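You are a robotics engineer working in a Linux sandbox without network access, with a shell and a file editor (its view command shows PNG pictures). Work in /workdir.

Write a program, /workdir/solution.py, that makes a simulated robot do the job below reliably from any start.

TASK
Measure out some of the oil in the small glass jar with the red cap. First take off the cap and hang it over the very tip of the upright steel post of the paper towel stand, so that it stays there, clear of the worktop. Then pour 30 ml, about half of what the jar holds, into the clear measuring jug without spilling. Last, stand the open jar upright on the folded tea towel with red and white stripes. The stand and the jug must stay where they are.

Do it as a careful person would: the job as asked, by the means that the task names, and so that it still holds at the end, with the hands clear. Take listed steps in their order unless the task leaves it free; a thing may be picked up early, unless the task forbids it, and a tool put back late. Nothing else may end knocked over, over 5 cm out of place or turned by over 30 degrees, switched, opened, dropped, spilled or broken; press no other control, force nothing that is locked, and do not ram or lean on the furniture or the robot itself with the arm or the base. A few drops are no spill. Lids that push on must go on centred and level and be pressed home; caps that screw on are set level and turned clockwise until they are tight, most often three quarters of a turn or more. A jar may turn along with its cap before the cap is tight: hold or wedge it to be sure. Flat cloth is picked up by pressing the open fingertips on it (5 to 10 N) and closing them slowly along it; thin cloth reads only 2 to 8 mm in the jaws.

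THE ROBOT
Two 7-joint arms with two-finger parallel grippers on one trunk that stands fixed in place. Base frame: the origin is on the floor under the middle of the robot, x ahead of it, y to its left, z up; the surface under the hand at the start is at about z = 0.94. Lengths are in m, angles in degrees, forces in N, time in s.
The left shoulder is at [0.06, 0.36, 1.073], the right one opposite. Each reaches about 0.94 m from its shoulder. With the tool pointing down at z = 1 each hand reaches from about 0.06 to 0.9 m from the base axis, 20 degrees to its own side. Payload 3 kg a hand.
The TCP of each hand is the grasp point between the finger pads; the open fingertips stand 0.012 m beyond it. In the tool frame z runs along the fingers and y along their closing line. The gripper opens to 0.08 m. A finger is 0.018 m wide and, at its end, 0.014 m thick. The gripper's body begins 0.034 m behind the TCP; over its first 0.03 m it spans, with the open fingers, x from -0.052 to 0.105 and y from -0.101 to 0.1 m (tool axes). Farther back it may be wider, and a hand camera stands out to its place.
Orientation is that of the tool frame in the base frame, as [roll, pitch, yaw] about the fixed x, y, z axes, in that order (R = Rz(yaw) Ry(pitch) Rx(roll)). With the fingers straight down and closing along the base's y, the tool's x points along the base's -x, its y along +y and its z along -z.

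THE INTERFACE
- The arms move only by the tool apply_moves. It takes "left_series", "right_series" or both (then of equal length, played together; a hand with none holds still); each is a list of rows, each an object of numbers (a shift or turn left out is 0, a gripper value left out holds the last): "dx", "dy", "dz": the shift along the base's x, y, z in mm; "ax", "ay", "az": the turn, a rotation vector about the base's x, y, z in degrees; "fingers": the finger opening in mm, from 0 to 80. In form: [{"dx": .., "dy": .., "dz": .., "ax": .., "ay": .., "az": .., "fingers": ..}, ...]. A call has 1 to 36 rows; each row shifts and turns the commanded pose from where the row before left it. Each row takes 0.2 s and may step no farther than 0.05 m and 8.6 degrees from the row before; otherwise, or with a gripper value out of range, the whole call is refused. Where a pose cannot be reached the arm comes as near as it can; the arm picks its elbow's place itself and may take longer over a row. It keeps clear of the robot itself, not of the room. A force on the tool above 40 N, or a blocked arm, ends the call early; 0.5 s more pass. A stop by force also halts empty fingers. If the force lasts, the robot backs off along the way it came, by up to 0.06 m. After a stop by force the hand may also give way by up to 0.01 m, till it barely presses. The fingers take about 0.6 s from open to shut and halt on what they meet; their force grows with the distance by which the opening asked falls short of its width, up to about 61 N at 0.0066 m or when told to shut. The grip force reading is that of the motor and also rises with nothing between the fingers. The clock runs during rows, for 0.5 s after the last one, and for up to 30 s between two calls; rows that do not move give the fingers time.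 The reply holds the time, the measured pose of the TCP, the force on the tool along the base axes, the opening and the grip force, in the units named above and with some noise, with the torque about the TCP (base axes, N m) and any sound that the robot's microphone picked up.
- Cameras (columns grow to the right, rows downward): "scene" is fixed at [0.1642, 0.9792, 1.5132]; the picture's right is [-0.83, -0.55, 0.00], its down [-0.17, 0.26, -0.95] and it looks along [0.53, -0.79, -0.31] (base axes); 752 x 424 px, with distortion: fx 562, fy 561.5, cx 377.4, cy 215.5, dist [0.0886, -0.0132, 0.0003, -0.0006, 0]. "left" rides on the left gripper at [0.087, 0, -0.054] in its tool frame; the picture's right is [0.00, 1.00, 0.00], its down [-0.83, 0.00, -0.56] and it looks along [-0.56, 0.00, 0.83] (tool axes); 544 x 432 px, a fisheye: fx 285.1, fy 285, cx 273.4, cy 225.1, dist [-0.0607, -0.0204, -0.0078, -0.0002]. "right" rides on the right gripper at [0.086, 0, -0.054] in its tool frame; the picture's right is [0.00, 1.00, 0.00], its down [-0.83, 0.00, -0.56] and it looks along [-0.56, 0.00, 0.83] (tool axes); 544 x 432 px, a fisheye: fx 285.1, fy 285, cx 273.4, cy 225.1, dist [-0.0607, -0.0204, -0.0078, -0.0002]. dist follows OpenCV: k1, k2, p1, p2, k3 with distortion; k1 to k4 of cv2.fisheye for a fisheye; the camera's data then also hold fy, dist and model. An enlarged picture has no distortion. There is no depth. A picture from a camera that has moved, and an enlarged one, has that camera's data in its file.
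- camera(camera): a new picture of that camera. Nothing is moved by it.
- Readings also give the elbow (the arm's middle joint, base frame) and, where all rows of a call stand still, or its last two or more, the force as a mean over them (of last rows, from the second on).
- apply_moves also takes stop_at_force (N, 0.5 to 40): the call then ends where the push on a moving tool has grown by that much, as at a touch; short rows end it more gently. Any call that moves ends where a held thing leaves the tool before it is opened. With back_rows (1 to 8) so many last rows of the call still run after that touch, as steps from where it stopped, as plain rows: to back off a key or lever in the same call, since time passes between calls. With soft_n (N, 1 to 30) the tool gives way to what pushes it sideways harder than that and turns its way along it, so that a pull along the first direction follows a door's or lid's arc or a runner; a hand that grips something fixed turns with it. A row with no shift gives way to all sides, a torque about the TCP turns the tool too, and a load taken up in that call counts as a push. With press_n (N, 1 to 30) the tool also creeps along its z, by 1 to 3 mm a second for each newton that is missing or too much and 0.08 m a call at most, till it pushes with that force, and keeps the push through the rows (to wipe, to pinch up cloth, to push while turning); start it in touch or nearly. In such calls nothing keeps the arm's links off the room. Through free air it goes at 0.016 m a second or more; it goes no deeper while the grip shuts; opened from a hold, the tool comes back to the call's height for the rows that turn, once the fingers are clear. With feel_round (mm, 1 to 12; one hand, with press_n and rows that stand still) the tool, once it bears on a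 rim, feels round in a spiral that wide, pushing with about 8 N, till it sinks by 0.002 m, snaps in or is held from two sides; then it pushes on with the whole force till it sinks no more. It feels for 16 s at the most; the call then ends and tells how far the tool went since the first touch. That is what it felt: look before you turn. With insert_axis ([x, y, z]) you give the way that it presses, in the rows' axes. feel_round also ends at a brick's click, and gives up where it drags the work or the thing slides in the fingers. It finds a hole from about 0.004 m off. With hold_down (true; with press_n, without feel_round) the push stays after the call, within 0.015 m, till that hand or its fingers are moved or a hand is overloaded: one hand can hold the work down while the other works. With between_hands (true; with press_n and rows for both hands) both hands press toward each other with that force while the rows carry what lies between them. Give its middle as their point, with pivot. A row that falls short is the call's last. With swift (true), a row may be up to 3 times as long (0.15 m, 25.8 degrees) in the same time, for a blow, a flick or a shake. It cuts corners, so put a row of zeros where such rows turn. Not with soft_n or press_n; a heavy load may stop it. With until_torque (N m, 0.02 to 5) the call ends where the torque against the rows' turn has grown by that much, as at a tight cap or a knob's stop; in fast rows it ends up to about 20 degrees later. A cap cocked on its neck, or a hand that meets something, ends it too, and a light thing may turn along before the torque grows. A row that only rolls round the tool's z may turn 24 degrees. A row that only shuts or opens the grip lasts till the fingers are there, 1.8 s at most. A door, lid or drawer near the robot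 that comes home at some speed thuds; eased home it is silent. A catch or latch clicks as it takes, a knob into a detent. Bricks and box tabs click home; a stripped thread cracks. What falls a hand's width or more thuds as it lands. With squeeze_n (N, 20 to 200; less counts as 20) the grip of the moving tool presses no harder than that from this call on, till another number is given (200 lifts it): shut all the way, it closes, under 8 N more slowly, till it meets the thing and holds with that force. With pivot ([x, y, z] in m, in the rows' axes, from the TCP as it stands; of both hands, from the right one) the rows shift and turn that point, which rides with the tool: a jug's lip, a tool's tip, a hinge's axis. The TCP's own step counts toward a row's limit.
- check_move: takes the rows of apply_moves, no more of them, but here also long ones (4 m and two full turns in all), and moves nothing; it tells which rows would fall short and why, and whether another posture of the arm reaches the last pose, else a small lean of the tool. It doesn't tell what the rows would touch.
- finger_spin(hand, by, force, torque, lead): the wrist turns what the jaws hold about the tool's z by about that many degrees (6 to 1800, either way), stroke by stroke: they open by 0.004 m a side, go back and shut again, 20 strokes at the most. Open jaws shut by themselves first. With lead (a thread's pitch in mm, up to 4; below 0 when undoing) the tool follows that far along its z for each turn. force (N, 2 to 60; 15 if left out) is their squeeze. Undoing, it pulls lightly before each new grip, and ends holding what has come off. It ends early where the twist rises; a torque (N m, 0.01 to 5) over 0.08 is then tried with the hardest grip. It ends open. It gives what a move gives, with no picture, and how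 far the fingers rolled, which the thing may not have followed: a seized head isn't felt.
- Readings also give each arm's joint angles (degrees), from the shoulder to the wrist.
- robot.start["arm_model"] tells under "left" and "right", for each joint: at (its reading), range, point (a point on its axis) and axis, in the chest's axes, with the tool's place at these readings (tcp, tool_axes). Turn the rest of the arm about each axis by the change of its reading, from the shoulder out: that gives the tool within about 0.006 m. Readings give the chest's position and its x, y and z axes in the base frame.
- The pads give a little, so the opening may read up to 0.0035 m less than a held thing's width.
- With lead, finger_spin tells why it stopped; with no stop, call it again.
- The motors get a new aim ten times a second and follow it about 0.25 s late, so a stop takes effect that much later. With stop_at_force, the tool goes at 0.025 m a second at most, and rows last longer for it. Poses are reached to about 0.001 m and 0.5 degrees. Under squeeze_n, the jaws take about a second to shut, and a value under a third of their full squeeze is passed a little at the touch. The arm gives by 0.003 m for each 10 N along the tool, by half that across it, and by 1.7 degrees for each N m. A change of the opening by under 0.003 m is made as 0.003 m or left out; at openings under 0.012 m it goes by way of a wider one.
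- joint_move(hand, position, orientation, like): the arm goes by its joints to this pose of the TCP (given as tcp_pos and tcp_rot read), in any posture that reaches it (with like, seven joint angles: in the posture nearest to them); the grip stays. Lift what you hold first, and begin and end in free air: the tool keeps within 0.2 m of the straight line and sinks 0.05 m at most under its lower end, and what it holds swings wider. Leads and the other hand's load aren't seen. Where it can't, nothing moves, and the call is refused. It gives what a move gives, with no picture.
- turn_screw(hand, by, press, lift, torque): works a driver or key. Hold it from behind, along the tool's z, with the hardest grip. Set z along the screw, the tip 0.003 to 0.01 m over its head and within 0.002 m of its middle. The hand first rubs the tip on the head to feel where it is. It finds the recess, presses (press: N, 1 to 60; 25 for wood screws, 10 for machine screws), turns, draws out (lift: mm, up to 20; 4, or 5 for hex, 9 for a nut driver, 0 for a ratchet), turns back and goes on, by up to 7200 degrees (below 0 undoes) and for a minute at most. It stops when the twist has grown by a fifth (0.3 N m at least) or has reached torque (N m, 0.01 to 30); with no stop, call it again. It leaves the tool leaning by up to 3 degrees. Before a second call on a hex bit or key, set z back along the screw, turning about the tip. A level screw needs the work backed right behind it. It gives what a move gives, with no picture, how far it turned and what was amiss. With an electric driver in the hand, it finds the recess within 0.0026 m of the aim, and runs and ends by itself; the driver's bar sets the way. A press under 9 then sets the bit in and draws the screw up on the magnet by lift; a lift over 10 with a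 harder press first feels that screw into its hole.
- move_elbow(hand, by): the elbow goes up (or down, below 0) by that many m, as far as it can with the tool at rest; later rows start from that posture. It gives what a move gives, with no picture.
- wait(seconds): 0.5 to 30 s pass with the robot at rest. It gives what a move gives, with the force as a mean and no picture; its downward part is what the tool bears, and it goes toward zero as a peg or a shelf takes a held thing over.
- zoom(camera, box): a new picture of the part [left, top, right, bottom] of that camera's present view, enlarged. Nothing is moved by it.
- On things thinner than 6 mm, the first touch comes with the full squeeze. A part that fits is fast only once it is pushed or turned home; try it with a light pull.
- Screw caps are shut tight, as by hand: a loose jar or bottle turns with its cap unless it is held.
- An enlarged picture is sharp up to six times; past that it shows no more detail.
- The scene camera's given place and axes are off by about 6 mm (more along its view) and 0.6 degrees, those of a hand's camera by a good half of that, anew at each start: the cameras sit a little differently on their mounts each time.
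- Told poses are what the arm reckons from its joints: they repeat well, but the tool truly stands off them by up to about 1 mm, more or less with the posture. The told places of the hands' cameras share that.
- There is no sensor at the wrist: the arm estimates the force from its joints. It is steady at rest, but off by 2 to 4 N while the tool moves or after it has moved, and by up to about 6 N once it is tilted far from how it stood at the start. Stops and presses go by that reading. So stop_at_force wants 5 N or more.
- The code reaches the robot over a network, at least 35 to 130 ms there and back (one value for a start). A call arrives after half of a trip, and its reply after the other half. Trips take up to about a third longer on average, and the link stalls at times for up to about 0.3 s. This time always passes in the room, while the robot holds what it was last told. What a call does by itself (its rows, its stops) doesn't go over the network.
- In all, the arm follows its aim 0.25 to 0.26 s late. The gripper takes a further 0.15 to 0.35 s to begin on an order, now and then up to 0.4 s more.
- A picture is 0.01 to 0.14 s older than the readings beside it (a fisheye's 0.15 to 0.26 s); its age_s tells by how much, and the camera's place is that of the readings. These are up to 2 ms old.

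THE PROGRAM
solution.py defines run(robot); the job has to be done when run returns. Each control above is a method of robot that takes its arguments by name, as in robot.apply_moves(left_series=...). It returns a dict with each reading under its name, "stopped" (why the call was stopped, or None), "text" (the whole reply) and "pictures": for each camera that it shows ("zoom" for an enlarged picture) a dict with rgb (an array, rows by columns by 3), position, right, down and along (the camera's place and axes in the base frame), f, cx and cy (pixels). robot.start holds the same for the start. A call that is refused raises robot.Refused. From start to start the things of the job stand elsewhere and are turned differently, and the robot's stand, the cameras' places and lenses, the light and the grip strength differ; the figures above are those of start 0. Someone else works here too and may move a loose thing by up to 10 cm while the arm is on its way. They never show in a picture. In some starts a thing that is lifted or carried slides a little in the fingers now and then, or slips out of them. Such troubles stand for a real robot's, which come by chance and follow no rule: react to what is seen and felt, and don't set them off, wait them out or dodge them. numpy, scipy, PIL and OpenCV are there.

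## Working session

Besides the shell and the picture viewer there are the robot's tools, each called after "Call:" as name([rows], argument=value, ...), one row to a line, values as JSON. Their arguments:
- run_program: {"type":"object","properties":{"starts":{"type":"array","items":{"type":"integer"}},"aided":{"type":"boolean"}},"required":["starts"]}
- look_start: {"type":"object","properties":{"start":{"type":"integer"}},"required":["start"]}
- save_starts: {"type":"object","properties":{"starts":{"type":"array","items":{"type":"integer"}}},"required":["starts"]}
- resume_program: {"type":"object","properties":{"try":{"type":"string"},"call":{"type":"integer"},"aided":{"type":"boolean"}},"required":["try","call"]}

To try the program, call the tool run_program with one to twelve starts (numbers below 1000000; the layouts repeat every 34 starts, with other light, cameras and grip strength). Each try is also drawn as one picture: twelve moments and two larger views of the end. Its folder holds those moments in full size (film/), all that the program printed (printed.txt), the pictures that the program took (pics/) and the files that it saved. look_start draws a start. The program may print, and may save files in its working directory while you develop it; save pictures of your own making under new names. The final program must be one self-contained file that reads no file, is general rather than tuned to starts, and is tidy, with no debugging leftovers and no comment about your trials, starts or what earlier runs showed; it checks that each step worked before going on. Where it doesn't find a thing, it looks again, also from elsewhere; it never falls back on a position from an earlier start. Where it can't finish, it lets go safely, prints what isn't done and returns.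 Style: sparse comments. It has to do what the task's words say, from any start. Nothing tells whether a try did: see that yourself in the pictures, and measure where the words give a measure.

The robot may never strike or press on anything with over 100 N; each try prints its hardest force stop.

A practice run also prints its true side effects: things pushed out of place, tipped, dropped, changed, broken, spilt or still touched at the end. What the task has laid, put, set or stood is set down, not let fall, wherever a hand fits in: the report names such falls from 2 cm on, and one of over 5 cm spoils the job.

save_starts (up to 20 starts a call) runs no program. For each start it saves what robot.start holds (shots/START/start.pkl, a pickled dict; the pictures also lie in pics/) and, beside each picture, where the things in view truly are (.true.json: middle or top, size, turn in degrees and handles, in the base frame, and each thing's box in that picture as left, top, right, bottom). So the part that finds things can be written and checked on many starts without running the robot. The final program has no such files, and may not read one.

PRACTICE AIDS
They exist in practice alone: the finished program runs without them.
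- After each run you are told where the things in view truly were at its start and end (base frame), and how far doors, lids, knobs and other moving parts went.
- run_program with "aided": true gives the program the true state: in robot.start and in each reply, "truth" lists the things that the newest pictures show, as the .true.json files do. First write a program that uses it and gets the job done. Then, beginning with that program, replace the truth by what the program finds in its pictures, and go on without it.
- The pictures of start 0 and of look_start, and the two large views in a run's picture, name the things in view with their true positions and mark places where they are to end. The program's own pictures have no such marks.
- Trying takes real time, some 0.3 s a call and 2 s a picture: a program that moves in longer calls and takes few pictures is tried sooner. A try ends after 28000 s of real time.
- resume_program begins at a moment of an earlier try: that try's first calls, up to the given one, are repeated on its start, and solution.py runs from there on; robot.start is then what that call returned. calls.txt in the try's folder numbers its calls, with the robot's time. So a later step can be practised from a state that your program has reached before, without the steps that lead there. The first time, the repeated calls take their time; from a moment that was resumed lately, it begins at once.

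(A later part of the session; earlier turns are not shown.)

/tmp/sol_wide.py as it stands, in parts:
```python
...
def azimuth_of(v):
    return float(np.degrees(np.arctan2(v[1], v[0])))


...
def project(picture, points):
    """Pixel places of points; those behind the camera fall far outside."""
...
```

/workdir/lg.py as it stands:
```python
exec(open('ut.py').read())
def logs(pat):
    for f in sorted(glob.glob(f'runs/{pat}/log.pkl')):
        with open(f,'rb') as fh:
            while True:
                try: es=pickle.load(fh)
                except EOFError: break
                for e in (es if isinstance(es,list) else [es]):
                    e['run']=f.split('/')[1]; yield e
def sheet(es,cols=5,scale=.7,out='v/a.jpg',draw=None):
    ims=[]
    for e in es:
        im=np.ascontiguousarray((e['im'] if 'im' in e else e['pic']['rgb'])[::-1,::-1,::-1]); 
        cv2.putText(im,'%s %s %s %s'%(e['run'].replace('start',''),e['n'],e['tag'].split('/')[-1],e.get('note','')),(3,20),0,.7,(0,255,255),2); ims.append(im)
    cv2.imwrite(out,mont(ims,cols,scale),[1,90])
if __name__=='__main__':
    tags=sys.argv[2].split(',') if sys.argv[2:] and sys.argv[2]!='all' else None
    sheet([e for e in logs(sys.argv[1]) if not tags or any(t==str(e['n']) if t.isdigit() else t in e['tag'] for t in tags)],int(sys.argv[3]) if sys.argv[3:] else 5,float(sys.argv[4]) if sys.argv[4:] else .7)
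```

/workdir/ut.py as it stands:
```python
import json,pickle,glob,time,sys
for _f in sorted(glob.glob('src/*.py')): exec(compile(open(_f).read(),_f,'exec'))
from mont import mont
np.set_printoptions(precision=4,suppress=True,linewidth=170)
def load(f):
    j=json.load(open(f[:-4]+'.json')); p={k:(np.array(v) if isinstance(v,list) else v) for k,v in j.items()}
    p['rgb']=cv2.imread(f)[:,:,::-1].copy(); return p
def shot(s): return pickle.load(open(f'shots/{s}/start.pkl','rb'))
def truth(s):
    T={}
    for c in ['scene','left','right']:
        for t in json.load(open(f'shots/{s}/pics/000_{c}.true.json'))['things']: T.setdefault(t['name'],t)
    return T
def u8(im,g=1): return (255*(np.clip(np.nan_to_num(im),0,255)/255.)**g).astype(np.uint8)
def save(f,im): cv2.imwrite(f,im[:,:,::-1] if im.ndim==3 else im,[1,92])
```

View /workdir/v/a.jpg

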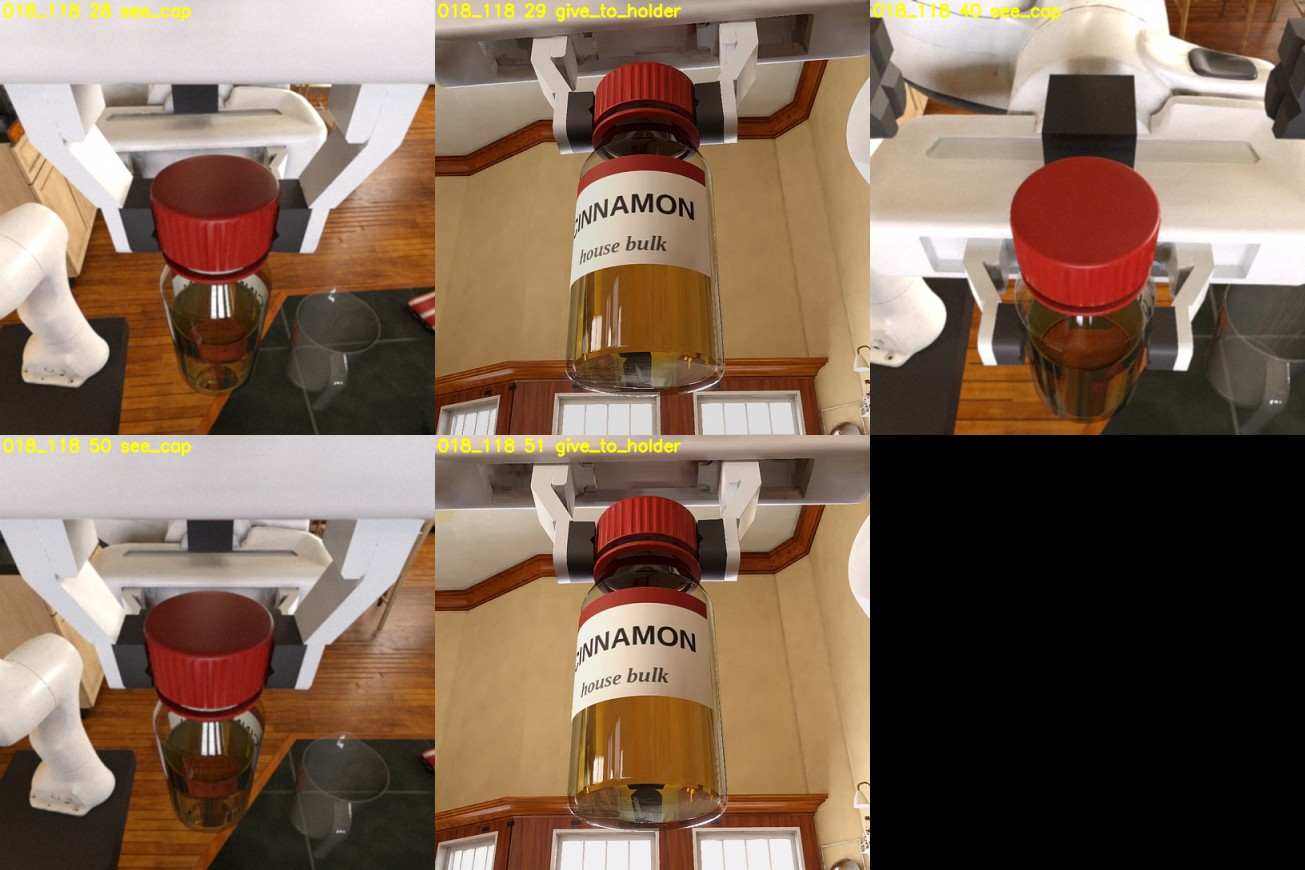

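```bash
cd /workdir; cut -c1-250 runs/018_start118/dev.txt | sed -n '90,140p'; cat runs/018_start118/printed.txt | tail; sed -n '17,36p' runs/018_start118/calls.txt | cut -c1-250
```

```text
82   PIC attempt/open_jar/give_to_holder/give_to_holder/hanging_foot/see_cap right {'right': [0.4008, -0.0001, 1.2647]} TRUE foot [0.402, -0.015, 1.2665] 25 -9.0 cap [0.401, 0.004, 1.369] 25
      fit_cap ([0.4007, 0.0001, 1.3712] 0.5093) (0.0s)
83   PIC attempt/open_jar/give_to_holder/give_to_holder left {'right': [0.4007, 0.0001, 1.2652]} TRUE foot [0.402, -0.015, 1.2665] 25 -9.0 cap [0.401, 0.004, 1.369] 25
      fit_label (270.2574 [0.4007, 0.0001, 1.2652] 0.0) (0.0s)
84 attempt/open_jar/give_to_holder/give_to_holder/present/reach joint 147.1 right [0.3451, -0.0377, 1.4346] F [1.5, 0.4, 0.8] w 0.0799 0.0381  dq 2
85 attempt/open_jar/give_to_holder/give_to_holder/present/reach joint 149.0 right [0.365, -0.0544, 1.4318] F [-0.5, 1.5, -0.6] w 0.0799 0.0377  dq 0
86 attempt/open_jar/give_to_holder/give_to_holder/present/reach joint 151.1 right [0.3992, -0.0001, 1.3558] F [-0.3, 2.6, -2.6] w 0.0799 0.0377  dq 2
88   PIC attempt/open_jar/give_to_holder/give_to_holder/hanging_foot/see_cap right {'right': [0.3998, -0.0003, 1.265]} TRUE foot [0.399, 0.016, 1.2665] 26 170.0 cap [0.399, -0.004, 1.368] 26
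      fit_cap ([0.3999, -0.0002, 1.3704] 0.554) (0.0s)
89   PIC attempt/open_jar/give_to_holder/give_to_holder left {'right': [0.3999, -0.0002, 1.2644]} TRUE foot [0.399, 0.016, 1.2665] 26 170.0 cap [0.399, -0.004, 1.368] 26
      fit_label (270.0267 [0.3999, -0.0002, 1.2644] 0.0) (0.0s)
90 attempt/open_jar/give_to_holder/give_to_holder/present/reach joint 154.9 right [0.3808, -0.1148, 1.4407] F [-0.2, 1.4, -2.3] w 0.0799 0.0377  dq 2
91 attempt/open_jar/give_to_holder/give_to_holder/present/reach joint 156.7 right [0.3371, -0.1479, 1.4745] F [0.4, -1.0, -1.4] w 0.0799 0.0377  dq 3
92 attempt/open_jar/give_to_holder/give_to_holder/present/reach joint 158.6 right [0.3425, -0.1249, 1.4499] F [0.0, 0.5, 0.5] w 0.0799 0.0377  dq 3
93 attempt/open_jar/give_to_holder/give_to_holder/present/reach joint 160.5 right [0.4005, -0.001, 1.357] F [0.5, 0.6, -2.0] w 0.0799 0.0377  dq 2
95   PIC attempt/open_jar/give_to_holder/give_to_holder/hanging_foot/see_cap right {'right': [0.3996, -0.0009, 1.2654]} TRUE foot [0.401, -0.016, 1.2675] 25 -10.0 cap [0.4, 0.004, 1.369] 25
      fit_cap ([0.3997, -0.0008, 1.3729] 0.5063) (0.0s)
96   PIC attempt/open_jar/give_to_holder/give_to_holder left {'right': [0.3997, -0.0008, 1.2669]} TRUE foot [0.401, -0.016, 1.2675] 25 -10.0 cap [0.4, 0.004, 1.369] 25
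      fit_label (269.976 [0.3997, -0.0008, 1.2669] 0.0) (0.1s)
97 attempt/open_jar/give_to_holder/give_to_holder/take_jar/approach/slide apply 163.9 left [0.4001, 0.0371, 1.3091] F [2.9, -0.7, -0.8] w 0.0799 0.0377  
98 attempt/open_jar/give_to_holder/give_to_holder/take_jar/approach/feel apply 166.5 left [0.4, -0.0029, 1.3089] F [2.0, -0.9, -1.0] w 0.0799 0.0377  
99 attempt/open_jar/give_to_holder/give_to_holder/take_jar/shut_on/grip apply 168.7 left [0.4, -0.0028, 1.3087] F [3.7, -1.1, -0.3] w 0.0437 0.0377  
100 attempt/open_jar/give_to_holder/give_to_holder/take_jar/let_go/grip apply 171.3 right [0.401, 0.0006, 1.3567] F [0.0, -0.1, 0.4] w 0.0437 0.054  
101 attempt/open_jar/give_to_holder/give_to_holder/take_jar/let_go/back_off/shift/slide apply 172.4 right [0.4008, 0.0, 1.3965] F [0.4, 0.6, 0.7] w 0.0437 0.054  
102 attempt/open_jar/give_to_holder/give_to_holder/take_jar/let_go/grip apply 174.2 right [0.4008, -0.0001, 1.3964] F [0.2, 0.4, 0.7] w 0.0437 0.0799  
103 attempt/open_jar/unscrew/grip_cap/reach joint 176.8 right [0.3197, -0.0505, 1.4929] F [-0.9, 0.3, 0.5] w 0.0437 0.0799  dq 2
104 attempt/open_jar/unscrew/grip_cap/reach joint 178.5 right [0.35, -0.0779, 1.4937] F [0.3, 2.9, 0.5] w 0.0437 0.0799  dq 1
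105 attempt/open_jar/unscrew/grip_cap/reach joint 180.2 right [0.3994, -0.0009, 1.4077] F [-1.4, 0.3, 1.3] w 0.0437 0.0799  dq 5
107   PIC attempt/open_jar/unscrew/grip_cap/see_cap right {'left': [0.3994, -0.0009, 1.2671]} TRUE foot [0.4, -0.016, 1.2675] 25 -10.0 cap [0.4, 0.004, 1.369] 25
      fit_cap ([0.401, 0.0055, 1.3681] 0.53) (0.4s)
DRAW BACK the cap could not be gripped
108 attempt/draw_back/draw_back/grip apply 183.2 right [0.3997, -0.0013, 1.4077] F [-1.9, 1.0, 0.5] w 0.0437 0.0799  
109 attempt/draw_back/draw_back/back_off/shift/slide apply 184.6 right [0.3995, -0.0011, 1.458] F [0.4, 0.7, 0.4] w 0.0437 0.0799  
110 attempt/draw_back/draw_back/park/reach joint 186.7 right [0.4502, -0.1529, 1.4548] F [2.2, 2.1, 1.3] w 0.0437 0.0799  dq 0
111 attempt/draw_back/draw_back/park/reach joint 188.8 right [0.4197, -0.3903, 1.3724] F [0.8, 0.0, 0.1] w 0.0437 0.0799  dq 0
112 attempt/open_jar/unscrew/grip_cap/reach joint 191.3 right [0.3556, -0.1947, 1.4431] F [1.5, 0.7, 0.2] w 0.0437 0.0799  dq 1
113 attempt/open_jar/unscrew/grip_cap/reach joint 193.2 right [0.3991, -0.0006, 1.4075] F [0.9, 1.5, 0.4] w 0.0437 0.0799  dq 4
115   PIC attempt/open_jar/unscrew/grip_cap/see_cap right {'left': [0.3995, -0.0007, 1.267]} TRUE foot [0.4, -0.015, 1.2675] 25 -10.0 cap [0.4, 0.004, 1.369] 25
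      fit_cap ([0.4013, 0.0057, 1.3676] 0.5386) (0.4s)
DRAW BACK the cap could not be gripped
116 attempt/draw_back/draw_back/grip apply 196.2 right [0.399, -0.001, 1.4077] F [0.5, 1.9, 0.6] w 0.0437 0.0799  
117 attempt/draw_back/draw_back/back_off/shift/slide apply 197.6 right [0.3994, -0.0009, 1.4591] F [0.2, 2.9, 1.6] w 0.0437 0.0799  
118 attempt/draw_back/draw_back/park/reach joint 199.6 right [0.4584, -0.1722, 1.4605] F [0.0, 0.1, -1.0] w 0.0437 0.0799  dq 1
119 attempt/draw_back/draw_back/park/reach joint 201.6 right [0.4196, -0.3902, 1.3725] F [0.8, 2.4, 0.9] w 0.0437 0.0799  dq 1
120 attempt/put_jar_back/pass_jar/back_off/shift/slide apply 203.0 right [0.3978, -0.4023, 1.4164] F [1.1, -0.1, -0.7] w 0.0437 0.0799  
121 attempt/put_jar_back/pass_jar/show_jar/slide apply 203.8 left [0.4004, -0.0015, 1.3063] F [2.4, -1.9, -1.2] w 0.0437 0.0799  
122 attempt/put_jar_back/pass_jar/stand_by/reach joint 205.6 right [0.4002, -0.2129, 1.3286] F [0.4, 0.9, -0.5] w 0.0437 0.0799  dq 2
123 attempt/put_jar_back/pass_jar/stand_by/reach joint 207.4 right [0.4002, -0.1202, 1.2849] F [0.0, -1.2, -1.2] w 0.0437 0.0799  dq 1
125   PIC attempt/put_jar_back/pass_jar/sight_jar right {'left': [0.4002, 0.0005, 1.2647]} TRUE foot [0.401, -0.014, 1.2645] 25 -10.0 cap [0.4, 0.005, 1.367] 25
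      fit_ring ([0.4016, 0.0005, 1.2623] 0.3028) (0.0s)
126   PIC attempt/put_jar_back/pass_jar/sight_jar right {'left': [0.4002, 0.0005, 1.2647]} TRUE foot [0.401, -0.014, 1.2645] 25 -10.0 cap [0.4, 0.005, 1.367] 25
trouble at call 107 the cap could not be gripped
trouble at call 115 the cap could not be gripped
Not done: taking off the cap (the cap could not be gripped).
Not done: hanging up the cap, pouring the oil, standing the jar on the towel.
trouble at call 129 the right hand could not take the jar
trouble at call 143 the right hand could not take the jar
trouble at call 157 the right hand could not take the jar
trouble at call 171 the right hand could not take the jar
Not done: putting the jar down (the right hand could not take the jar).
end 175 time 278.1
17 46.9 s apply_moves
18 48.5 s apply_moves
19 51.1 s apply_moves
20 53.3 s apply_moves
21 55.1 s apply_moves
22 57.7 s wait
23 59.3 s joint_move
24 60.9 s joint_move
25 62.8 s joint_move
26 64.5 s joint_move
27 65.6 s wait
28 65.7 s zoom
29 65.8 s zoom
30 67.9 s apply_moves
31 70.7 s apply_moves
32 73.1 s apply_moves
33 75.3 s apply_moves
34 76.7 s apply_moves
35 78.5 s apply_moves
36 79.9 s apply_moves
```

```bash
cd /workdir; grep -h "give_to_holder/take_jar/let_go/grip\|give_to_holder/take_jar/let_go" runs/01[78]_*/dev.txt | grep -v back_off | cut -c1-200 | awk 'NR%2==1' | head -40; sed -n '70,100p' runs/018_start119/dev.txt | cut -c1-260
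```

```text
27 attempt/open_jar/give_to_holder/give_to_holder/take_jar/let_go/grip apply 64.4 right [0.4009, 0.0003, 1.3613] F [1.5, -1.3, 1.1] w 0.0451 0.0799  
34 attempt/open_jar/give_to_holder/give_to_holder/take_jar/let_go/grip apply 72.2 right [0.3998, -0.0028, 1.3602] F [-4.9, -8.9, 0.2] w 0.0449 0.0792  
34 attempt/open_jar/give_to_holder/give_to_holder/take_jar/let_go/grip apply 70.3 right [0.3999, 0.0002, 1.3625] F [-0.5, -0.8, -1.4] w 0.0448 0.08  
43 attempt/open_jar/give_to_holder/give_to_holder/take_jar/let_go/grip apply 88.7 right [0.4008, 0.0011, 1.3608] F [-2.0, 0.7, -0.8] w 0.0449 0.0799  
31 attempt/open_jar/give_to_holder/give_to_holder/take_jar/let_go/grip apply 68.0 right [0.4002, -0.0001, 1.36] F [-0.3, 1.2, 1.2] w 0.0448 0.0796  
34 attempt/open_jar/give_to_holder/give_to_holder/take_jar/let_go/grip apply 70.1 right [0.4003, 0.0004, 1.3601] F [-0.2, -0.7, -0.6] w 0.0444 0.0538  
31 attempt/open_jar/give_to_holder/give_to_holder/take_jar/let_go/grip apply 67.7 right [0.4003, -0.0004, 1.3612] F [0.7, -1.2, 0.8] w 0.0445 0.0547  
34 attempt/open_jar/give_to_holder/give_to_holder/take_jar/let_go/grip apply 71.4 right [0.3993, -0.0006, 1.3611] F [0.6, -1.1, 1.4] w 0.0447 0.0543  
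33 attempt/open_jar/give_to_holder/give_to_holder/take_jar/let_go/grip apply 75.3 right [0.4029, -0.0016, 1.3611] F [7.4, 1.1, 1.2] w 0.0448 0.0529  
100 attempt/open_jar/give_to_holder/give_to_holder/take_jar/let_go/grip apply 171.3 right [0.401, 0.0006, 1.3567] F [0.0, -0.1, 0.4] w 0.0437 0.054  
33 attempt/open_jar/give_to_holder/give_to_holder/take_jar/let_go/grip apply 69.8 right [0.4003, 0.0001, 1.3607] F [0.4, 0.3, -1.2] w 0.0448 0.0538  
33 attempt/open_jar/give_to_holder/give_to_holder/take_jar/let_go/grip apply 72.9 right [0.4003, -0.0003, 1.3607] F [-0.4, -0.3, -0.2] w 0.0448 0.0543  
31 attempt/open_jar/give_to_holder/give_to_holder/take_jar/let_go/grip apply 71.2 left [0.3997, 0.0005, 1.3622] F [1.0, -1.2, -0.2] w 0.0547 0.0449  
34 attempt/open_jar/give_to_holder/give_to_holder/take_jar/let_go/grip apply 73.0 right [0.3993, 0.0006, 1.3597] F [1.9, -0.9, 0.7] w 0.045 0.0546  
44 attempt/open_jar/give_to_holder/give_to_holder/take_jar/let_go/grip apply 87.9 right [0.3998, 0.0008, 1.3603] F [0.8, -1.0, 0.3] w 0.0448 0.0548  
63 attempt/open_jar/give_to_holder/give_to_holder/take_jar/let_go/grip apply 125.1 right [0.4007, -0.0004, 1.3624] F [0.3, 0.6, -1.4] w 0.0444 0.0539  
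33 attempt/open_jar/give_to_holder/give_to_holder/take_jar/let_go/grip apply 69.8 right [0.3999, 0.0001, 1.3602] F [-0.9, -0.3, -1.8] w 0.0448 0.0547  
32 attempt/open_jar/give_to_holder/give_to_holder/take_jar/let_go/grip apply 67.5 right [0.4001, 0.0, 1.3603] F [0.2, -0.4, 0.8] w 0.0444 0.0539  
62 attempt/hang/take_cap/shift/slide apply 136.1 right [0.3977, 0.0047, 1.3878] F [1.9, -0.1, -5.3] w 0.0442 0.0381 stopped in row 10 (right hand): the force on the tool passed its limit at 42 N (the readings are from after the stop); the commanded pose is now
DRAW BACK the right hand was stopped: stopped in row 10 (right hand): the force on the tool passed its limit at 42 N (the readings are from after the stop); the commanded pose is now the measured one
63 attempt/hang/rest_cap/show_jar/slide apply 137.1 left [0.4005, 0.0002, 1.3153] F [0.1, 5.7, 19.3] w 0.0442 0.0381  
DRAW BACK the left hand was stopped: the pose was not reached
64 attempt/hang/rest_cap/show_jar/slide apply 137.8 left [0.4006, -0.0001, 1.3119] F [-1.2, 7.0, 28.4] w 0.0442 0.0381  
65 attempt/hang/rest_cap/carry_over/reach joint 138.8 right [0.3992, 0.0052, 1.38] F [1.5, 0.9, -1.9] w 0.0442 0.0381 stopped (left hand): the force on the tool passed its limit at 45 N (the readings are from after the stop); the commanded pose is now the meas
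DRAW BACK the right arm was stopped: stopped (left hand): the force on the tool passed its limit at 45 N (the readings are from after the stop); the commanded pose is now the measured one
66 attempt/hang/rest_cap/show_jar/slide apply 139.5 left [0.4006, -0.0, 1.3114] F [2.8, 3.7, 7.0] w 0.0442 0.0381  
67 attempt/hang/rest_cap/carry_over/reach joint 140.6 right [0.3999, 0.0063, 1.3878] F [2.1, 0.1, -1.8] w 0.0442 0.0378 stopped (right hand): the force on the tool passed its limit at 46 N (the readings are from after the stop); the commanded pose is now the m
DRAW BACK the right arm was stopped: stopped (right hand): the force on the tool passed its limit at 46 N (the readings are from after the stop); the commanded pose is now the measured one
68 attempt/lay_cap_down/set_down/carry_over/reach joint 141.8 right [0.4093, -0.022, 1.4071] F [2.8, -1.8, -0.5] w 0.0445 0.0381 stopped (right hand): the force on the tool passed its limit at 46 N (the readings are from after the stop); the commanded pose is 
DRAW BACK the right arm was stopped: stopped (right hand): the force on the tool passed its limit at 46 N (the readings are from after the stop); the commanded pose is now the measured one
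69 attempt/lay_cap_down/set_down/carry_over/reach joint 143.2 right [0.4016, -0.0529, 1.3598] F [2.4, -0.6, -1.7] w 0.0442 0.039 stopped (right hand): the force on the tool passed its limit at 40 N (the readings are from after the stop); the commanded pose is 
DRAW BACK the right arm was stopped: stopped (right hand): the force on the tool passed its limit at 40 N (the readings are from after the stop); the commanded pose is now the measured one
70 attempt/lay_cap_down/set_down/carry_over/reach joint 144.4 right [0.3926, -0.0686, 1.3714] F [2.7, -2.9, -1.5] w 0.0442 0.0387 stopped (right hand): the force on the tool passed its limit at 45 N (the readings are from after the stop); the commanded pose is
DRAW BACK the right arm was stopped: stopped (right hand): the force on the tool passed its limit at 45 N (the readings are from after the stop); the commanded pose is now the measured one
71 attempt/lay_cap_down/set_down/carry_over/reach joint_move RAISED the cap slipped out of the fingers 148.6 [0.3958, -0.0182, 1.3288] [0.3484, -0.12, 1.3093]
DRAW BACK the cap slipped out of the fingers
72 attempt/draw_back/draw_back/grip apply 150.7 left [0.3958, -0.0182, 1.3288] F [-1.3, 0.1, -1.2] w 0.08 0.001  
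73 attempt/draw_back/draw_back/back_off/shift/slide apply 152.1 left [0.3984, 0.0323, 1.3302] F [-0.8, -0.3, -1.2] w 0.08 0.001  
74 attempt/draw_back/draw_back/park/reach joint 153.8 left [0.4267, 0.1742, 1.34] F [0.7, 0.3, -0.7] w 0.08 0.001  dq 0
75 attempt/draw_back/draw_back/park/reach joint 155.6 left [0.4195, 0.39, 1.3727] F [0.0, -2.9, 1.0] w 0.08 0.001  dq 1
76 attempt/draw_back/draw_back/grip apply 157.9 right [0.3484, -0.12, 1.3093] F [1.2, 1.0, -0.9] w 0.08 0.08  
77 attempt/draw_back/draw_back/back_off/shift/slide apply 159.3 right [0.3422, -0.1497, 1.3496] F [1.2, 1.5, -2.4] w 0.08 0.08  
78 attempt/draw_back/draw_back/park/reach joint 160.6 right [0.4197, -0.3909, 1.3727] F [2.0, 1.9, -0.3] w 0.08 0.08  dq 0
```

```bash
cd /workdir; cat > t16.py <<'P'
import glob,re,numpy as np
for f in sorted(glob.glob('runs/0*/dev.txt')):
    last={}
    for l in open(f):
        m=re.match(r'(\d+) (\S+) (\w+) ([\d.]+) (\w+) (\[.*?\]) F (\[.*?\]) w ([\d.]+) ([\d.]+)',l)
        if not m: continue
        h=m[5];p=np.array(eval(m[6]));F=np.array(eval(m[7]));w=float(m[8] if h=='left' else m[9])
        if h in last and m[2].endswith('grip') and w>last[h][2]+.005 and last[h][2]<.05:
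            dF=F-last[h][1];dp=(p-last[h][0])*1e3
            if np.linalg.norm(dF[:2])>4.5 or np.linalg.norm(dp)>2: print(f.split('/')[1],m[1],m[2][-60:],'dF',dF.round(1),'dp',dp.round(1),'w',last[h][2],w)
        last[h]=(p,F,w)
P
python3 t16.py; cat > t17.py <<'P'
exec(open('lg.py').read().split("if __name__")[0])
for e in logs(sys.argv[1]):
    if 'take_cap' in e['tag'] and abs(e['pose'][e['hand']][1][2,2]+1)<.02 and 'lid' in e['T']:
        p,R=e['pose'][e['hand']];T=e['T']
        d=(np.array(T['lid']['centre'])-T['spice jar']['centre'])*1e3
        print(e['run'],e['n'],'y az %.0f'%azimuth_of(R[:,1]),'cap-jar',d.round(1),'az %.0f'%azimuth_of(d),T['lid']['tilt'],T['spice jar']['tilt'])
P
python3 t17.py "01[578]_*"
```

```text
012_start43 32 give_to_holder/take_jar/let_go/grip dF [  1.4 -11.2   2.9] dp [ 2.1 -5.2  0.5] w 0.0378 0.079
012_start43 120 take_neck/pass_jar/take_jar/let_go/grip dF [1.8 0.1 2.6] dp [-3.1 -1.4 -0.9] w 0.0443 0.08
012_start43 129 take_neck/take_jar/let_go/grip dF [-4.7 -0.4 -0.1] dp [-1.5  0.6  0.2] w 0.0443 0.08
012_start52 139 stand_jar/let_go/grip dF [ 0.2 -1.9 -5.8] dp [ 1.  -1.3 -1.7] w 0.0333 0.0603
012_start58 32 give_to_holder/take_jar/let_go/grip dF [ -3.2 -12.1   3. ] dp [ 0.5 -3.5 -0.1] w 0.0379 0.079
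012_start63 142 take_neck/pass_jar/take_jar/let_go/grip dF [ 0.4 -0.9  0. ] dp [-2.9  0.3  0.1] w 0.0448 0.0797
012_start63 151 take_neck/take_jar/let_go/grip dF [-4.2  0.6 -0.7] dp [-2.   1.2 -0.2] w 0.0446 0.0797
014_start50 23 attempt/draw_back/draw_back/grip dF [-2.   0.9  2.5] dp [-34.  121.1  91.3] w 0.0387 0.0797
015_start38 32 /open_jar/give_to_holder/give_to_holder/take_jar/let_go/grip dF [ -2.5 -10.8  -0.1] dp [-0.3 -3.8 -0.4] w 0.0385 0.0791
015_start43 32 /open_jar/give_to_holder/give_to_holder/take_jar/let_go/grip dF [  1.1 -12.6   2.1] dp [ 1.9 -4.   0.1] w 0.0378 0.079
015_start43 178 attempt/stand/pass_jar/take_jar/let_go/grip dF [-0.5  0.7  0.2] dp [-2.6 -1.2  0.1] w 0.0443 0.08
015_start57 33 /open_jar/give_to_holder/give_to_holder/take_jar/let_go/grip dF [  2.1 -11.8   1.3] dp [ 2.6 -3.9  0.2] w 0.0387 0.0788
016_start72 32 /open_jar/give_to_holder/give_to_holder/take_jar/let_go/grip dF [ -4.6 -12.4  -0.3] dp [ 0.3 -3.7 -0.1] w 0.0384 0.0792
016_start77 32 /open_jar/give_to_holder/give_to_holder/take_jar/let_go/grip dF [ 1.9 -9.2  1.5] dp [ 2.1 -4.1  0.5] w 0.0376 0.079
016_start83 22 attempt/draw_back/draw_back/grip dF [-0.1 -0.1  3.4] dp [-9.6 12.9 87.7] w 0.0385 0.0801
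016_start91 34 /open_jar/give_to_holder/give_to_holder/take_jar/let_go/grip dF [ 4.4 -9.5  1.4] dp [ 2.3 -3.5  0. ] w 0.0387 0.0787
016_start91 73 attempt/draw_back/draw_back/grip dF [ 1.8 -0.9 -0.7] dp [ 14.7 -32.7   0.1] w 0.0387 0.08
016_start91 107 attempt/hang/rest_cap/let_go/grip dF [-1.2  3.8 -5.8] dp [-1.1  1.2 -2.6] w 0.0374 0.0705
017_start105 34 /open_jar/give_to_holder/give_to_holder/take_jar/let_go/grip dF [-5.3 -9.1  1.3] dp [-1.1 -2.9  0.1] w 0.0386 0.0792
017_start105 77 attempt/draw_back/draw_back/grip dF [0.  0.  2.5] dp [  7.   50.4 -90.7] w 0.0382 0.0801
017_start105 114 attempt/hang/rest_cap/let_go/grip dF [-1.9  2.7 -5.8] dp [-1.1  1.  -2.2] w 0.0372 0.0704
017_start106 97 attempt/draw_back/draw_back/grip dF [-0.9 -0.6  0.4] dp [-27.3  44.9  -2. ] w 0.0378 0.08
017_start108 19 attempt/draw_back/draw_back/grip dF [ 0.2 -1.7  2.7] dp [-0.4 -0.2 59.9] w 0.0387 0.0799
017_start111 32 /open_jar/give_to_holder/give_to_holder/take_jar/let_go/grip dF [  2.  -11.5   1.6] dp [ 1.9 -4.2  0. ] w 0.0376 0.0786
017_start112 132 attempt/stand/pass_jar/take_jar/let_go/grip dF [-24.8   0.   -2.1] dp [-8.5 -3.7 -0.3] w 0.0443 0.0783
017_start113 21 attempt/draw_back/draw_back/grip dF [-0.1 -1.   0.9] dp [ 0.1  0.  51.6] w 0.0381 0.0798
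017_start114 167 attempt/stand/stand_jar/let_go/grip dF [ 1.2  0.8 -2.7] dp [ 1.   0.7 -2. ] w 0.0314 0.0603
018_start116 108 attempt/hang/rest_cap/let_go/grip dF [ 2.2  0.3 -6.7] dp [ 1.3  0.7 -3.1] w 0.0379 0.0539
018_start118 33 /open_jar/give_to_holder/give_to_holder/take_jar/let_go/grip dF [ 6.6 -0.4  3.9] dp [ 2.6 -1.6  0.3] w 0.0377 0.0529
018_start118 44 attempt/open_jar/take_by_cap/let_go/grip dF [-1.  -1.7 -0.6] dp [-9.2 -9.9 38.8] w 0.0448 0.0607
018_start118 55 /open_jar/give_to_holder/give_to_holder/take_jar/let_go/grip dF [ 7.3 -2.4 -1.1] dp [ 3.6 -1.3 -0.1] w 0.0381 0.0533
018_start118 69 attempt/open_jar/take_by_cap/let_go/grip dF [-0.2  1.3 -0.6] dp [-8.  -0.4 36.4] w 0.0448 0.0614
018_start119 72 attempt/draw_back/draw_back/grip dF [-4.1 -3.6 -8.2] dp [ -4.8 -18.2  17.4] w 0.0442 0.08
018_start119 76 attempt/draw_back/draw_back/grip dF [-1.5  3.9  0.6] dp [-44.2 -51.4 -62.1] w 0.0387 0.08
018_start122 67 attempt/draw_back/draw_back/grip dF [ 1.7 -0.3 -1.5] dp [ 193.6  -83.7 -103.8] w 0.0381 0.0801
018_start123 122 attempt/hang/rest_cap/let_go/grip dF [-2.7  1.7 -4.2] dp [-0.9  1.7 -3.2] w 0.0378 0.054
018_start126 109 attempt/hang/rest_cap/let_go/grip dF [ 1.3 -2.3 -5.8] dp [ 1.3  0.7 -2.3] w 0.0377 0.0537
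015_start18 52 y az -40 cap-jar [ 0.  1. 49.] az 90 1 1
015_start32 48 y az -40 cap-jar [ 0.  0. 49.] az 0 0 0
015_start37 60 y az -40 cap-jar [ 0.  1. 49.] az 90 0 0
015_start38 52 y az -40 cap-jar [ 0. -1. 49.] az -90 0 0
015_start42 66 y az -40 cap-jar [ 1. -1. 49.] az -45 0 0
015_start43 51 y az -40 cap-jar [ 0.  1. 49.] az 90 0 0
015_start43 101 y az 115 cap-jar [ 0. -1. 49.] az -90 1 1
015_start48 50 y az -40 cap-jar [ 0.  1. 49.] az 90 1 1
015_start49 53 y az -40 cap-jar [ 0.  0. 49.] az 0 0 0
015_start50 46 y az -40 cap-jar [ 0.  0. 49.] az 0 0 0
015_start53 50 y az 140 cap-jar [ 0.  0. 49.] az 0 0 0
015_start57 52 y az -40 cap-jar [ 0.  0. 49.] az 0 0 0
015_start6 55 y az 140 cap-jar [ 0.  0. 49.] az 0 0 0
017_start103 45 y az -40 cap-jar [ 1.  0. 49.] az 0 0 0
017_start104 54 y az -40 cap-jar [ 0.  0. 49.] az 0 0 0
017_start105 53 y az -40 cap-jar [ 0.  0. 49.] az 0 0 0
017_start105 85 y az 120 cap-jar [ 288.    0. -368.] az 0 180 0
017_start105 119 y az 120 cap-jar [-3. -2. 60.] az -146 180 0
017_start105 156 y az -27 cap-jar [ 0.  0. 49.] az 0 0 0
017_start106 61 y az -40 cap-jar [ 1.  0. 49.] az 0 1 1
017_start106 105 y az 120 cap-jar [ 254. -288. -367.] az -49 0 1
017_start106 128 y az 120 cap-jar [ 254. -288. -368.] az -49 0 1
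017_start107 52 y az -40 cap-jar [ 1.  0. 49.] az 0 0 0
017_start109 55 y az -40 cap-jar [ 0.  0. 49.] az 0 0 0
017_start110 64 y az -40 cap-jar [ 0.  0. 49.] az 0 0 0
017_start111 51 y az -40 cap-jar [ 0.  0. 49.] az 0 0 0
017_start112 49 y az -40 cap-jar [ 0.  0. 49.] az 0 0 0
017_start114 50 y az -40 cap-jar [ 0.  0. 49.] az 0 0 0
018_start115 56 y az -40 cap-jar [ 0.  0. 49.] az 0 0 0
018_start115 83 y az 120 cap-jar [  95. -341. -356.] az -74 90 0
018_start115 100 y az 120 cap-jar [  95. -341. -356.] az -74 90 0
018_start115 117 y az 120 cap-jar [  95. -341. -356.] az -74 90 0
018_start116 52 y az -40 cap-jar [ 0.  0. 49.] az 0 0 0
018_start116 79 y az 120 cap-jar [ 224. -111. -367.] az -26 180 0
018_start116 114 y az 120 cap-jar [-2.  2. 60.] az 135 180 0
018_start116 149 y az 37 cap-jar [ 1.  0. 49.] az 0 1 1
018_start117 56 y az -39 cap-jar [ 0.  0. 49.] az 0 1 1
018_start117 81 y az 120 cap-jar [ 130.  -59. -357.] az -24 90 1
018_start117 114 y az 150 cap-jar [ 0.  0. 49.] az 0 0 0
018_start119 53 y az -40 cap-jar [-3.  4. 50.] az 127 1 1
018_start120 54 y az -40 cap-jar [ 1.  0. 49.] az 0 0 0
018_start120 80 y az 120 cap-jar [ 288. -294. -356.] az -46 90 0
018_start120 97 y az 120 cap-jar [ 288. -295. -357.] az -46 90 0
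018_start120 116 y az 120 cap-jar [ 288. -295. -356.] az -46 90 0
018_start121 52 y az 140 cap-jar [ 0.  0. 49.] az 0 0 0
018_start121 79 y az 60 cap-jar [  51.  570. -367.] az 85 180 0
018_start121 103 y az 60 cap-jar [  52.  571. -367.] az 85 180 0
018_start121 121 y az 60 cap-jar [  52.  570. -367.] az 85 180 0
018_start122 55 y az -40 cap-jar [ 0.  0. 49.] az 0 1 1
018_start122 74 y az 120 cap-jar [ 196. -298. -354.] az -57 117 1
018_start122 92 y az 120 cap-jar [ 196. -299. -355.] az -57 117 0
018_start122 110 y az 120 cap-jar [ 196. -298. -355.] az -57 117 0
018_start123 68 y az -40 cap-jar [ 0.  1. 49.] az 90 0 0
018_start123 95 y az 120 cap-jar [ 119.  -46. -366.] az -21 0 0
018_start123 128 y az 120 cap-jar [-6. -2. 54.] az -162 31 1
018_start123 138 y az 120 cap-jar [-5. -2. 54.] az -158 31 1
018_start123 149 y az 120 cap-jar [-5. -2. 54.] az -158 31 1
018_start124 85 y az -40 cap-jar [ 0.  0. 49.] az 0 0 0
018_start125 54 y az -40 cap-jar [ 0. -1. 49.] az -90 1 1
018_start125 80 y az 120 cap-jar [ 249.   28. -366.] az 6 0 1
018_start125 100 y az 120 cap-jar [ 249.   28. -366.] az 6 0 0
018_start125 121 y az 120 cap-jar [ 249.   28. -366.] az 6 0 0
018_start126 53 y az -40 cap-jar [ 0.  0. 49.] az 0 0 0
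018_start126 80 y az 120 cap-jar [ 266.  -41. -366.] az -9 180 0
018_start126 115 y az 120 cap-jar [-3.  1. 60.] az 162 180 0
018_start126 148 y az 37 cap-jar [ 0.  0. 49.] az 0 0 0
```

```bash
cd /workdir; python3 lg.py 018_start119 38,53,58 3 1; sed -n 28,44p runs/017_start104/dev.txt | cut -c1-220
```

```text
      fit_cap ([0.3998, -0.0004, 1.3729] 0.5794) (0.0s)
23   PIC attempt/open_jar/give_to_holder/give_to_holder left {'right': [0.3998, -0.0004, 1.2669]} TRUE foot [0.399, 0.0, 1.2655] 1 -37.0 cap [0.4, 0.001, 1.372] 1
      fit_label (269.5662 [0.3998, -0.0004, 1.2669] 0.0) (0.0s)
24 attempt/open_jar/give_to_holder/give_to_holder/present/reach joint 61.0 right [0.3773, -0.0613, 1.4394] F [2.6, 1.4, -2.5] w 0.08 0.0378  dq 1
25 attempt/open_jar/give_to_holder/give_to_holder/present/reach joint 62.8 right [0.3398, -0.0838, 1.4787] F [2.2, 0.5, -2.7] w 0.08 0.0378  dq 2
26 attempt/open_jar/give_to_holder/give_to_holder/present/reach joint 64.4 right [0.3345, -0.0364, 1.4433] F [0.2, 0.3, -2.3] w 0.08 0.0378  dq 1
27 attempt/open_jar/give_to_holder/give_to_holder/present/reach joint 66.0 right [0.3994, -0.0007, 1.3594] F [0.7, 1.1, -1.8] w 0.08 0.0378  dq 2
29   PIC attempt/open_jar/give_to_holder/give_to_holder/hanging_foot/see_cap right {'right': [0.3995, -0.0004, 1.265]} TRUE foot [0.4, -0.001, 1.2635] 1 143.0 cap [0.399, -0.001, 1.37] 1
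      fit_cap ([0.3995, -0.0005, 1.3708] 0.5362) (0.0s)
30   PIC attempt/open_jar/give_to_holder/give_to_holder left {'right': [0.3995, -0.0005, 1.2648]} TRUE foot [0.4, -0.001, 1.2635] 1 143.0 cap [0.399, -0.001, 1.37] 1
      fit_label (64.5704 [0.399, -0.0005, 1.2633] 0.7096999883651733) (0.0s)
31 attempt/open_jar/give_to_holder/give_to_holder/take_jar/approach/slide apply 69.6 left [0.3996, 0.0371, 1.307] F [-3.0, 0.4, 3.3] w 0.08 0.0378  
32 attempt/open_jar/give_to_holder/give_to_holder/take_jar/approach/feel apply 72.2 left [0.3999, -0.0026, 1.3072] F [-2.6, 1.0, 3.8] w 0.08 0.0378  
33 attempt/open_jar/give_to_holder/give_to_holder/take_jar/shut_on/grip apply 74.5 left [0.4, -0.0026, 1.3071] F [-2.3, 0.9, 3.8] w 0.0448 0.0378  
34 attempt/open_jar/give_to_holder/give_to_holder/take_jar/let_go/grip apply 76.5 right [0.3994, -0.0005, 1.3592] F [-0.2, 0.6, -1.0] w 0.0448 0.08  
35 attempt/open_jar/unscrew/grip_cap/back_off/shift/slide apply 77.8 right [0.3991, -0.0003, 1.3995] F [1.1, 0.7, -2.3] w 0.0448 0.08  
36 attempt/open_jar/unscrew/grip_cap/reach joint 80.3 right [0.3218, -0.0575, 1.5008] F [1.7, 2.1, -0.7] w 0.0448 0.08  dq 1
```

View /workdir/v/a.jpg

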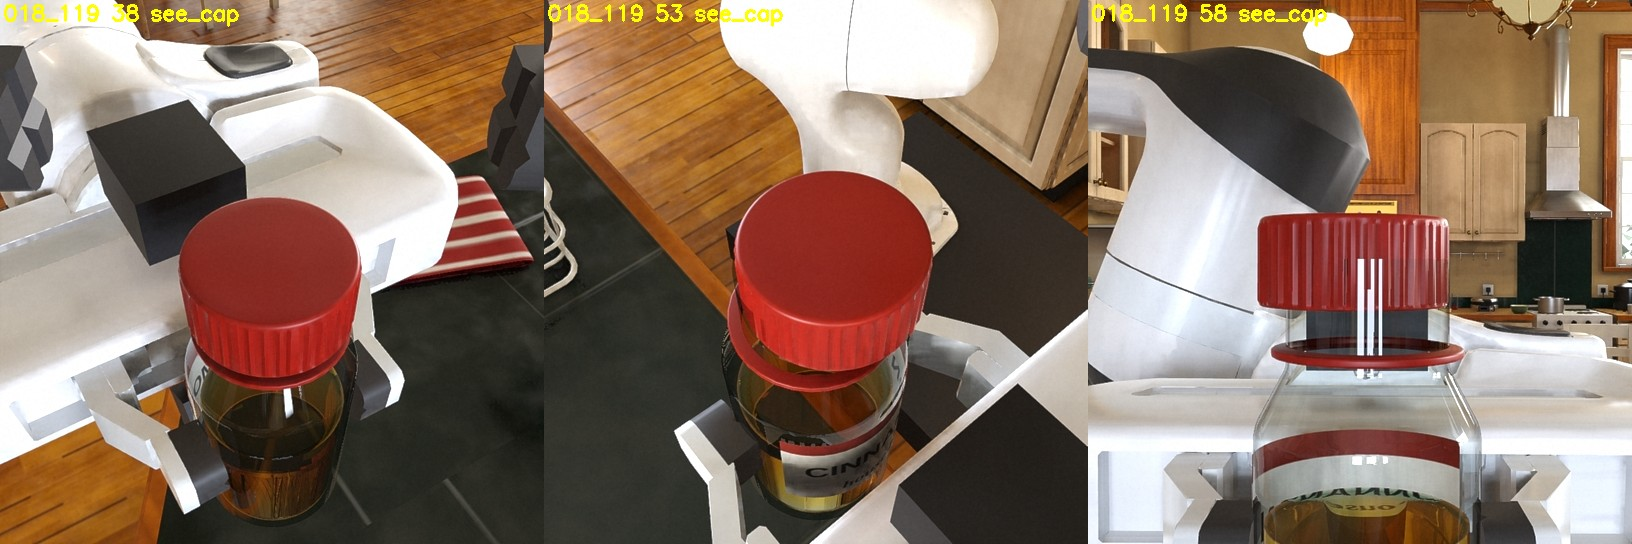

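```bash
cd /workdir; cat > t18.py <<'P'
exec(open('lg.py').read().split("if __name__")[0])
es=[];seen=set()
for e in logs("01[78]_*"):
    if 'fetch_cap' in e['tag'] and e['run'] not in seen:
        seen.add(e['run']); T=e['T']; c=np.array(T['lid']['centre']); isl=e['island']
        k=e['know']
        print(e['run'],e['n'],e['hand'],'cap',c,'tilt',T['lid']['tilt'],'isl',((c-isl[0])@isl[1])[:2],'d jug %.3f post %.3f'%(np.linalg.norm((c-k['jug'])[:2]),np.linalg.norm((c-k['tip'])[:2])),'reach %.3f'%np.linalg.norm(c-[.06,.36 if e['hand']=='left' else -.36,1.073]), 'isl0',isl[0][:2],'%.0f'%azimuth_of(isl[1][:,0]))
        im=e['pic']['rgb'].copy(); u,v=project(e['pic'],c); cv2.circle(im,(int(u),int(v)),22,(0,255,0),1); e['im']=im; es.append(e)
sheet(es,4,.8)
P
python3 t18.py; grep -h "Not done\|trouble" runs/018_start1{15,20,21,22,25}/printed.txt runs/017_start106/printed.txt
```

```text
017_start105 94 right cap [ 0.688 -0.001  0.949] tilt 180 isl [0.2818 0.0004] d jug 0.186 post 0.135 reach 0.734 isl0 [0.4063 0.0018] -1
017_start106 113 right cap [ 0.654 -0.287  0.949] tilt 0 isl [ 0.3972 -0.237 ] d jug 0.412 post 0.096 reach 0.611 isl0 [ 0.2552 -0.0527] 0
018_start115 91 right cap [ 0.494 -0.34   0.959] tilt 90 isl [ 0.1375 -0.3844] d jug 0.494 post 0.455 reach 0.449 isl0 [0.3551 0.0439] 0
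018_start116 88 right cap [ 0.623 -0.112  0.949] tilt 180 isl [ 0.3202 -0.112 ] d jug 0.211 post 0.107 reach 0.628 isl0 [ 0.3024 -0.0008] 0
018_start117 90 right cap [ 0.531 -0.058  0.959] tilt 90 isl [ 0.2309 -0.1515] d jug 0.285 post 0.131 reach 0.571 isl0 [0.2998 0.0931] 0
018_start120 88 right cap [ 0.688 -0.295  0.959] tilt 90 isl [ 0.2841 -0.3915] d jug 0.609 post 0.292 reach 0.642 isl0 [0.4033 0.0961] 0
018_start121 87 left cap [0.451 0.57  0.949] tilt 180 isl [0.3648 0.0873] d jug 0.108 post 0.219 reach 0.461 isl0 [0.2514 0.2524] 44
018_start122 83 right cap [ 0.597 -0.298  0.961] tilt 117 isl [ 0.2451 -0.3881] d jug 0.500 post 0.198 reach 0.552 isl0 [0.3497 0.0886] 0
018_start123 104 right cap [ 0.52  -0.048  0.949] tilt 0 isl [ 0.1196 -0.0876] d jug 0.282 post 0.185 reach 0.569 isl0 [0.3994 0.0382] 1
018_start125 90 right cap [0.649 0.028 0.949] tilt 0 isl [ 0.2469 -0.0115] d jug 0.121 post 0.164 reach 0.716 isl0 [0.402  0.0391] 0
018_start126 90 right cap [ 0.665 -0.041  0.949] tilt 180 isl [ 0.3638 -0.0849] d jug 0.274 post 0.117 reach 0.695 isl0 [0.3014 0.0448] -0
trouble at call 74 the cap slipped out of the fingers
trouble at call 91 the right hand cannot reach its work
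trouble at call 108 the right hand cannot reach its work
trouble at call 125 the right hand cannot reach its work
Not done: hanging the cap on the post (the right hand cannot reach its work).
trouble at call 71 the cap slipped out of the fingers
trouble at call 88 the right hand cannot reach its work
trouble at call 106 the right hand cannot reach its work
trouble at call 125 the right hand cannot reach its work
Not done: hanging the cap on the post (the right hand cannot reach its work).
trouble at call 70 the cap slipped out of the fingers
trouble at call 94 the left hand cannot reach its work
trouble at call 112 the left hand cannot reach its work
trouble at call 129 the left hand cannot reach its work
Not done: hanging the cap on the post (the left hand cannot reach its work).
trouble at call 66 the cap slipped out of the fingers
trouble at call 83 the right hand cannot reach its work
trouble at call 101 the right hand cannot reach its work
trouble at call 118 the right hand cannot reach its work
Not done: hanging the cap on the post (the right hand cannot reach its work).
trouble at call 71 the cap slipped out of the fingers
trouble at call 90 the right hand cannot reach its work
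trouble at call 110 the right hand cannot reach its work
trouble at call 130 the right hand cannot reach its work
Not done: hanging the cap on the post (the right hand cannot reach its work).
trouble at call 96 the cap slipped out of the fingers
trouble at call 118 the fallen cap could not be gripped
trouble at call 147 the right hand cannot reach its work
trouble at call 148 the right hand cannot reach its work
Not done: hanging the cap on the post (the right hand cannot reach its work).
```

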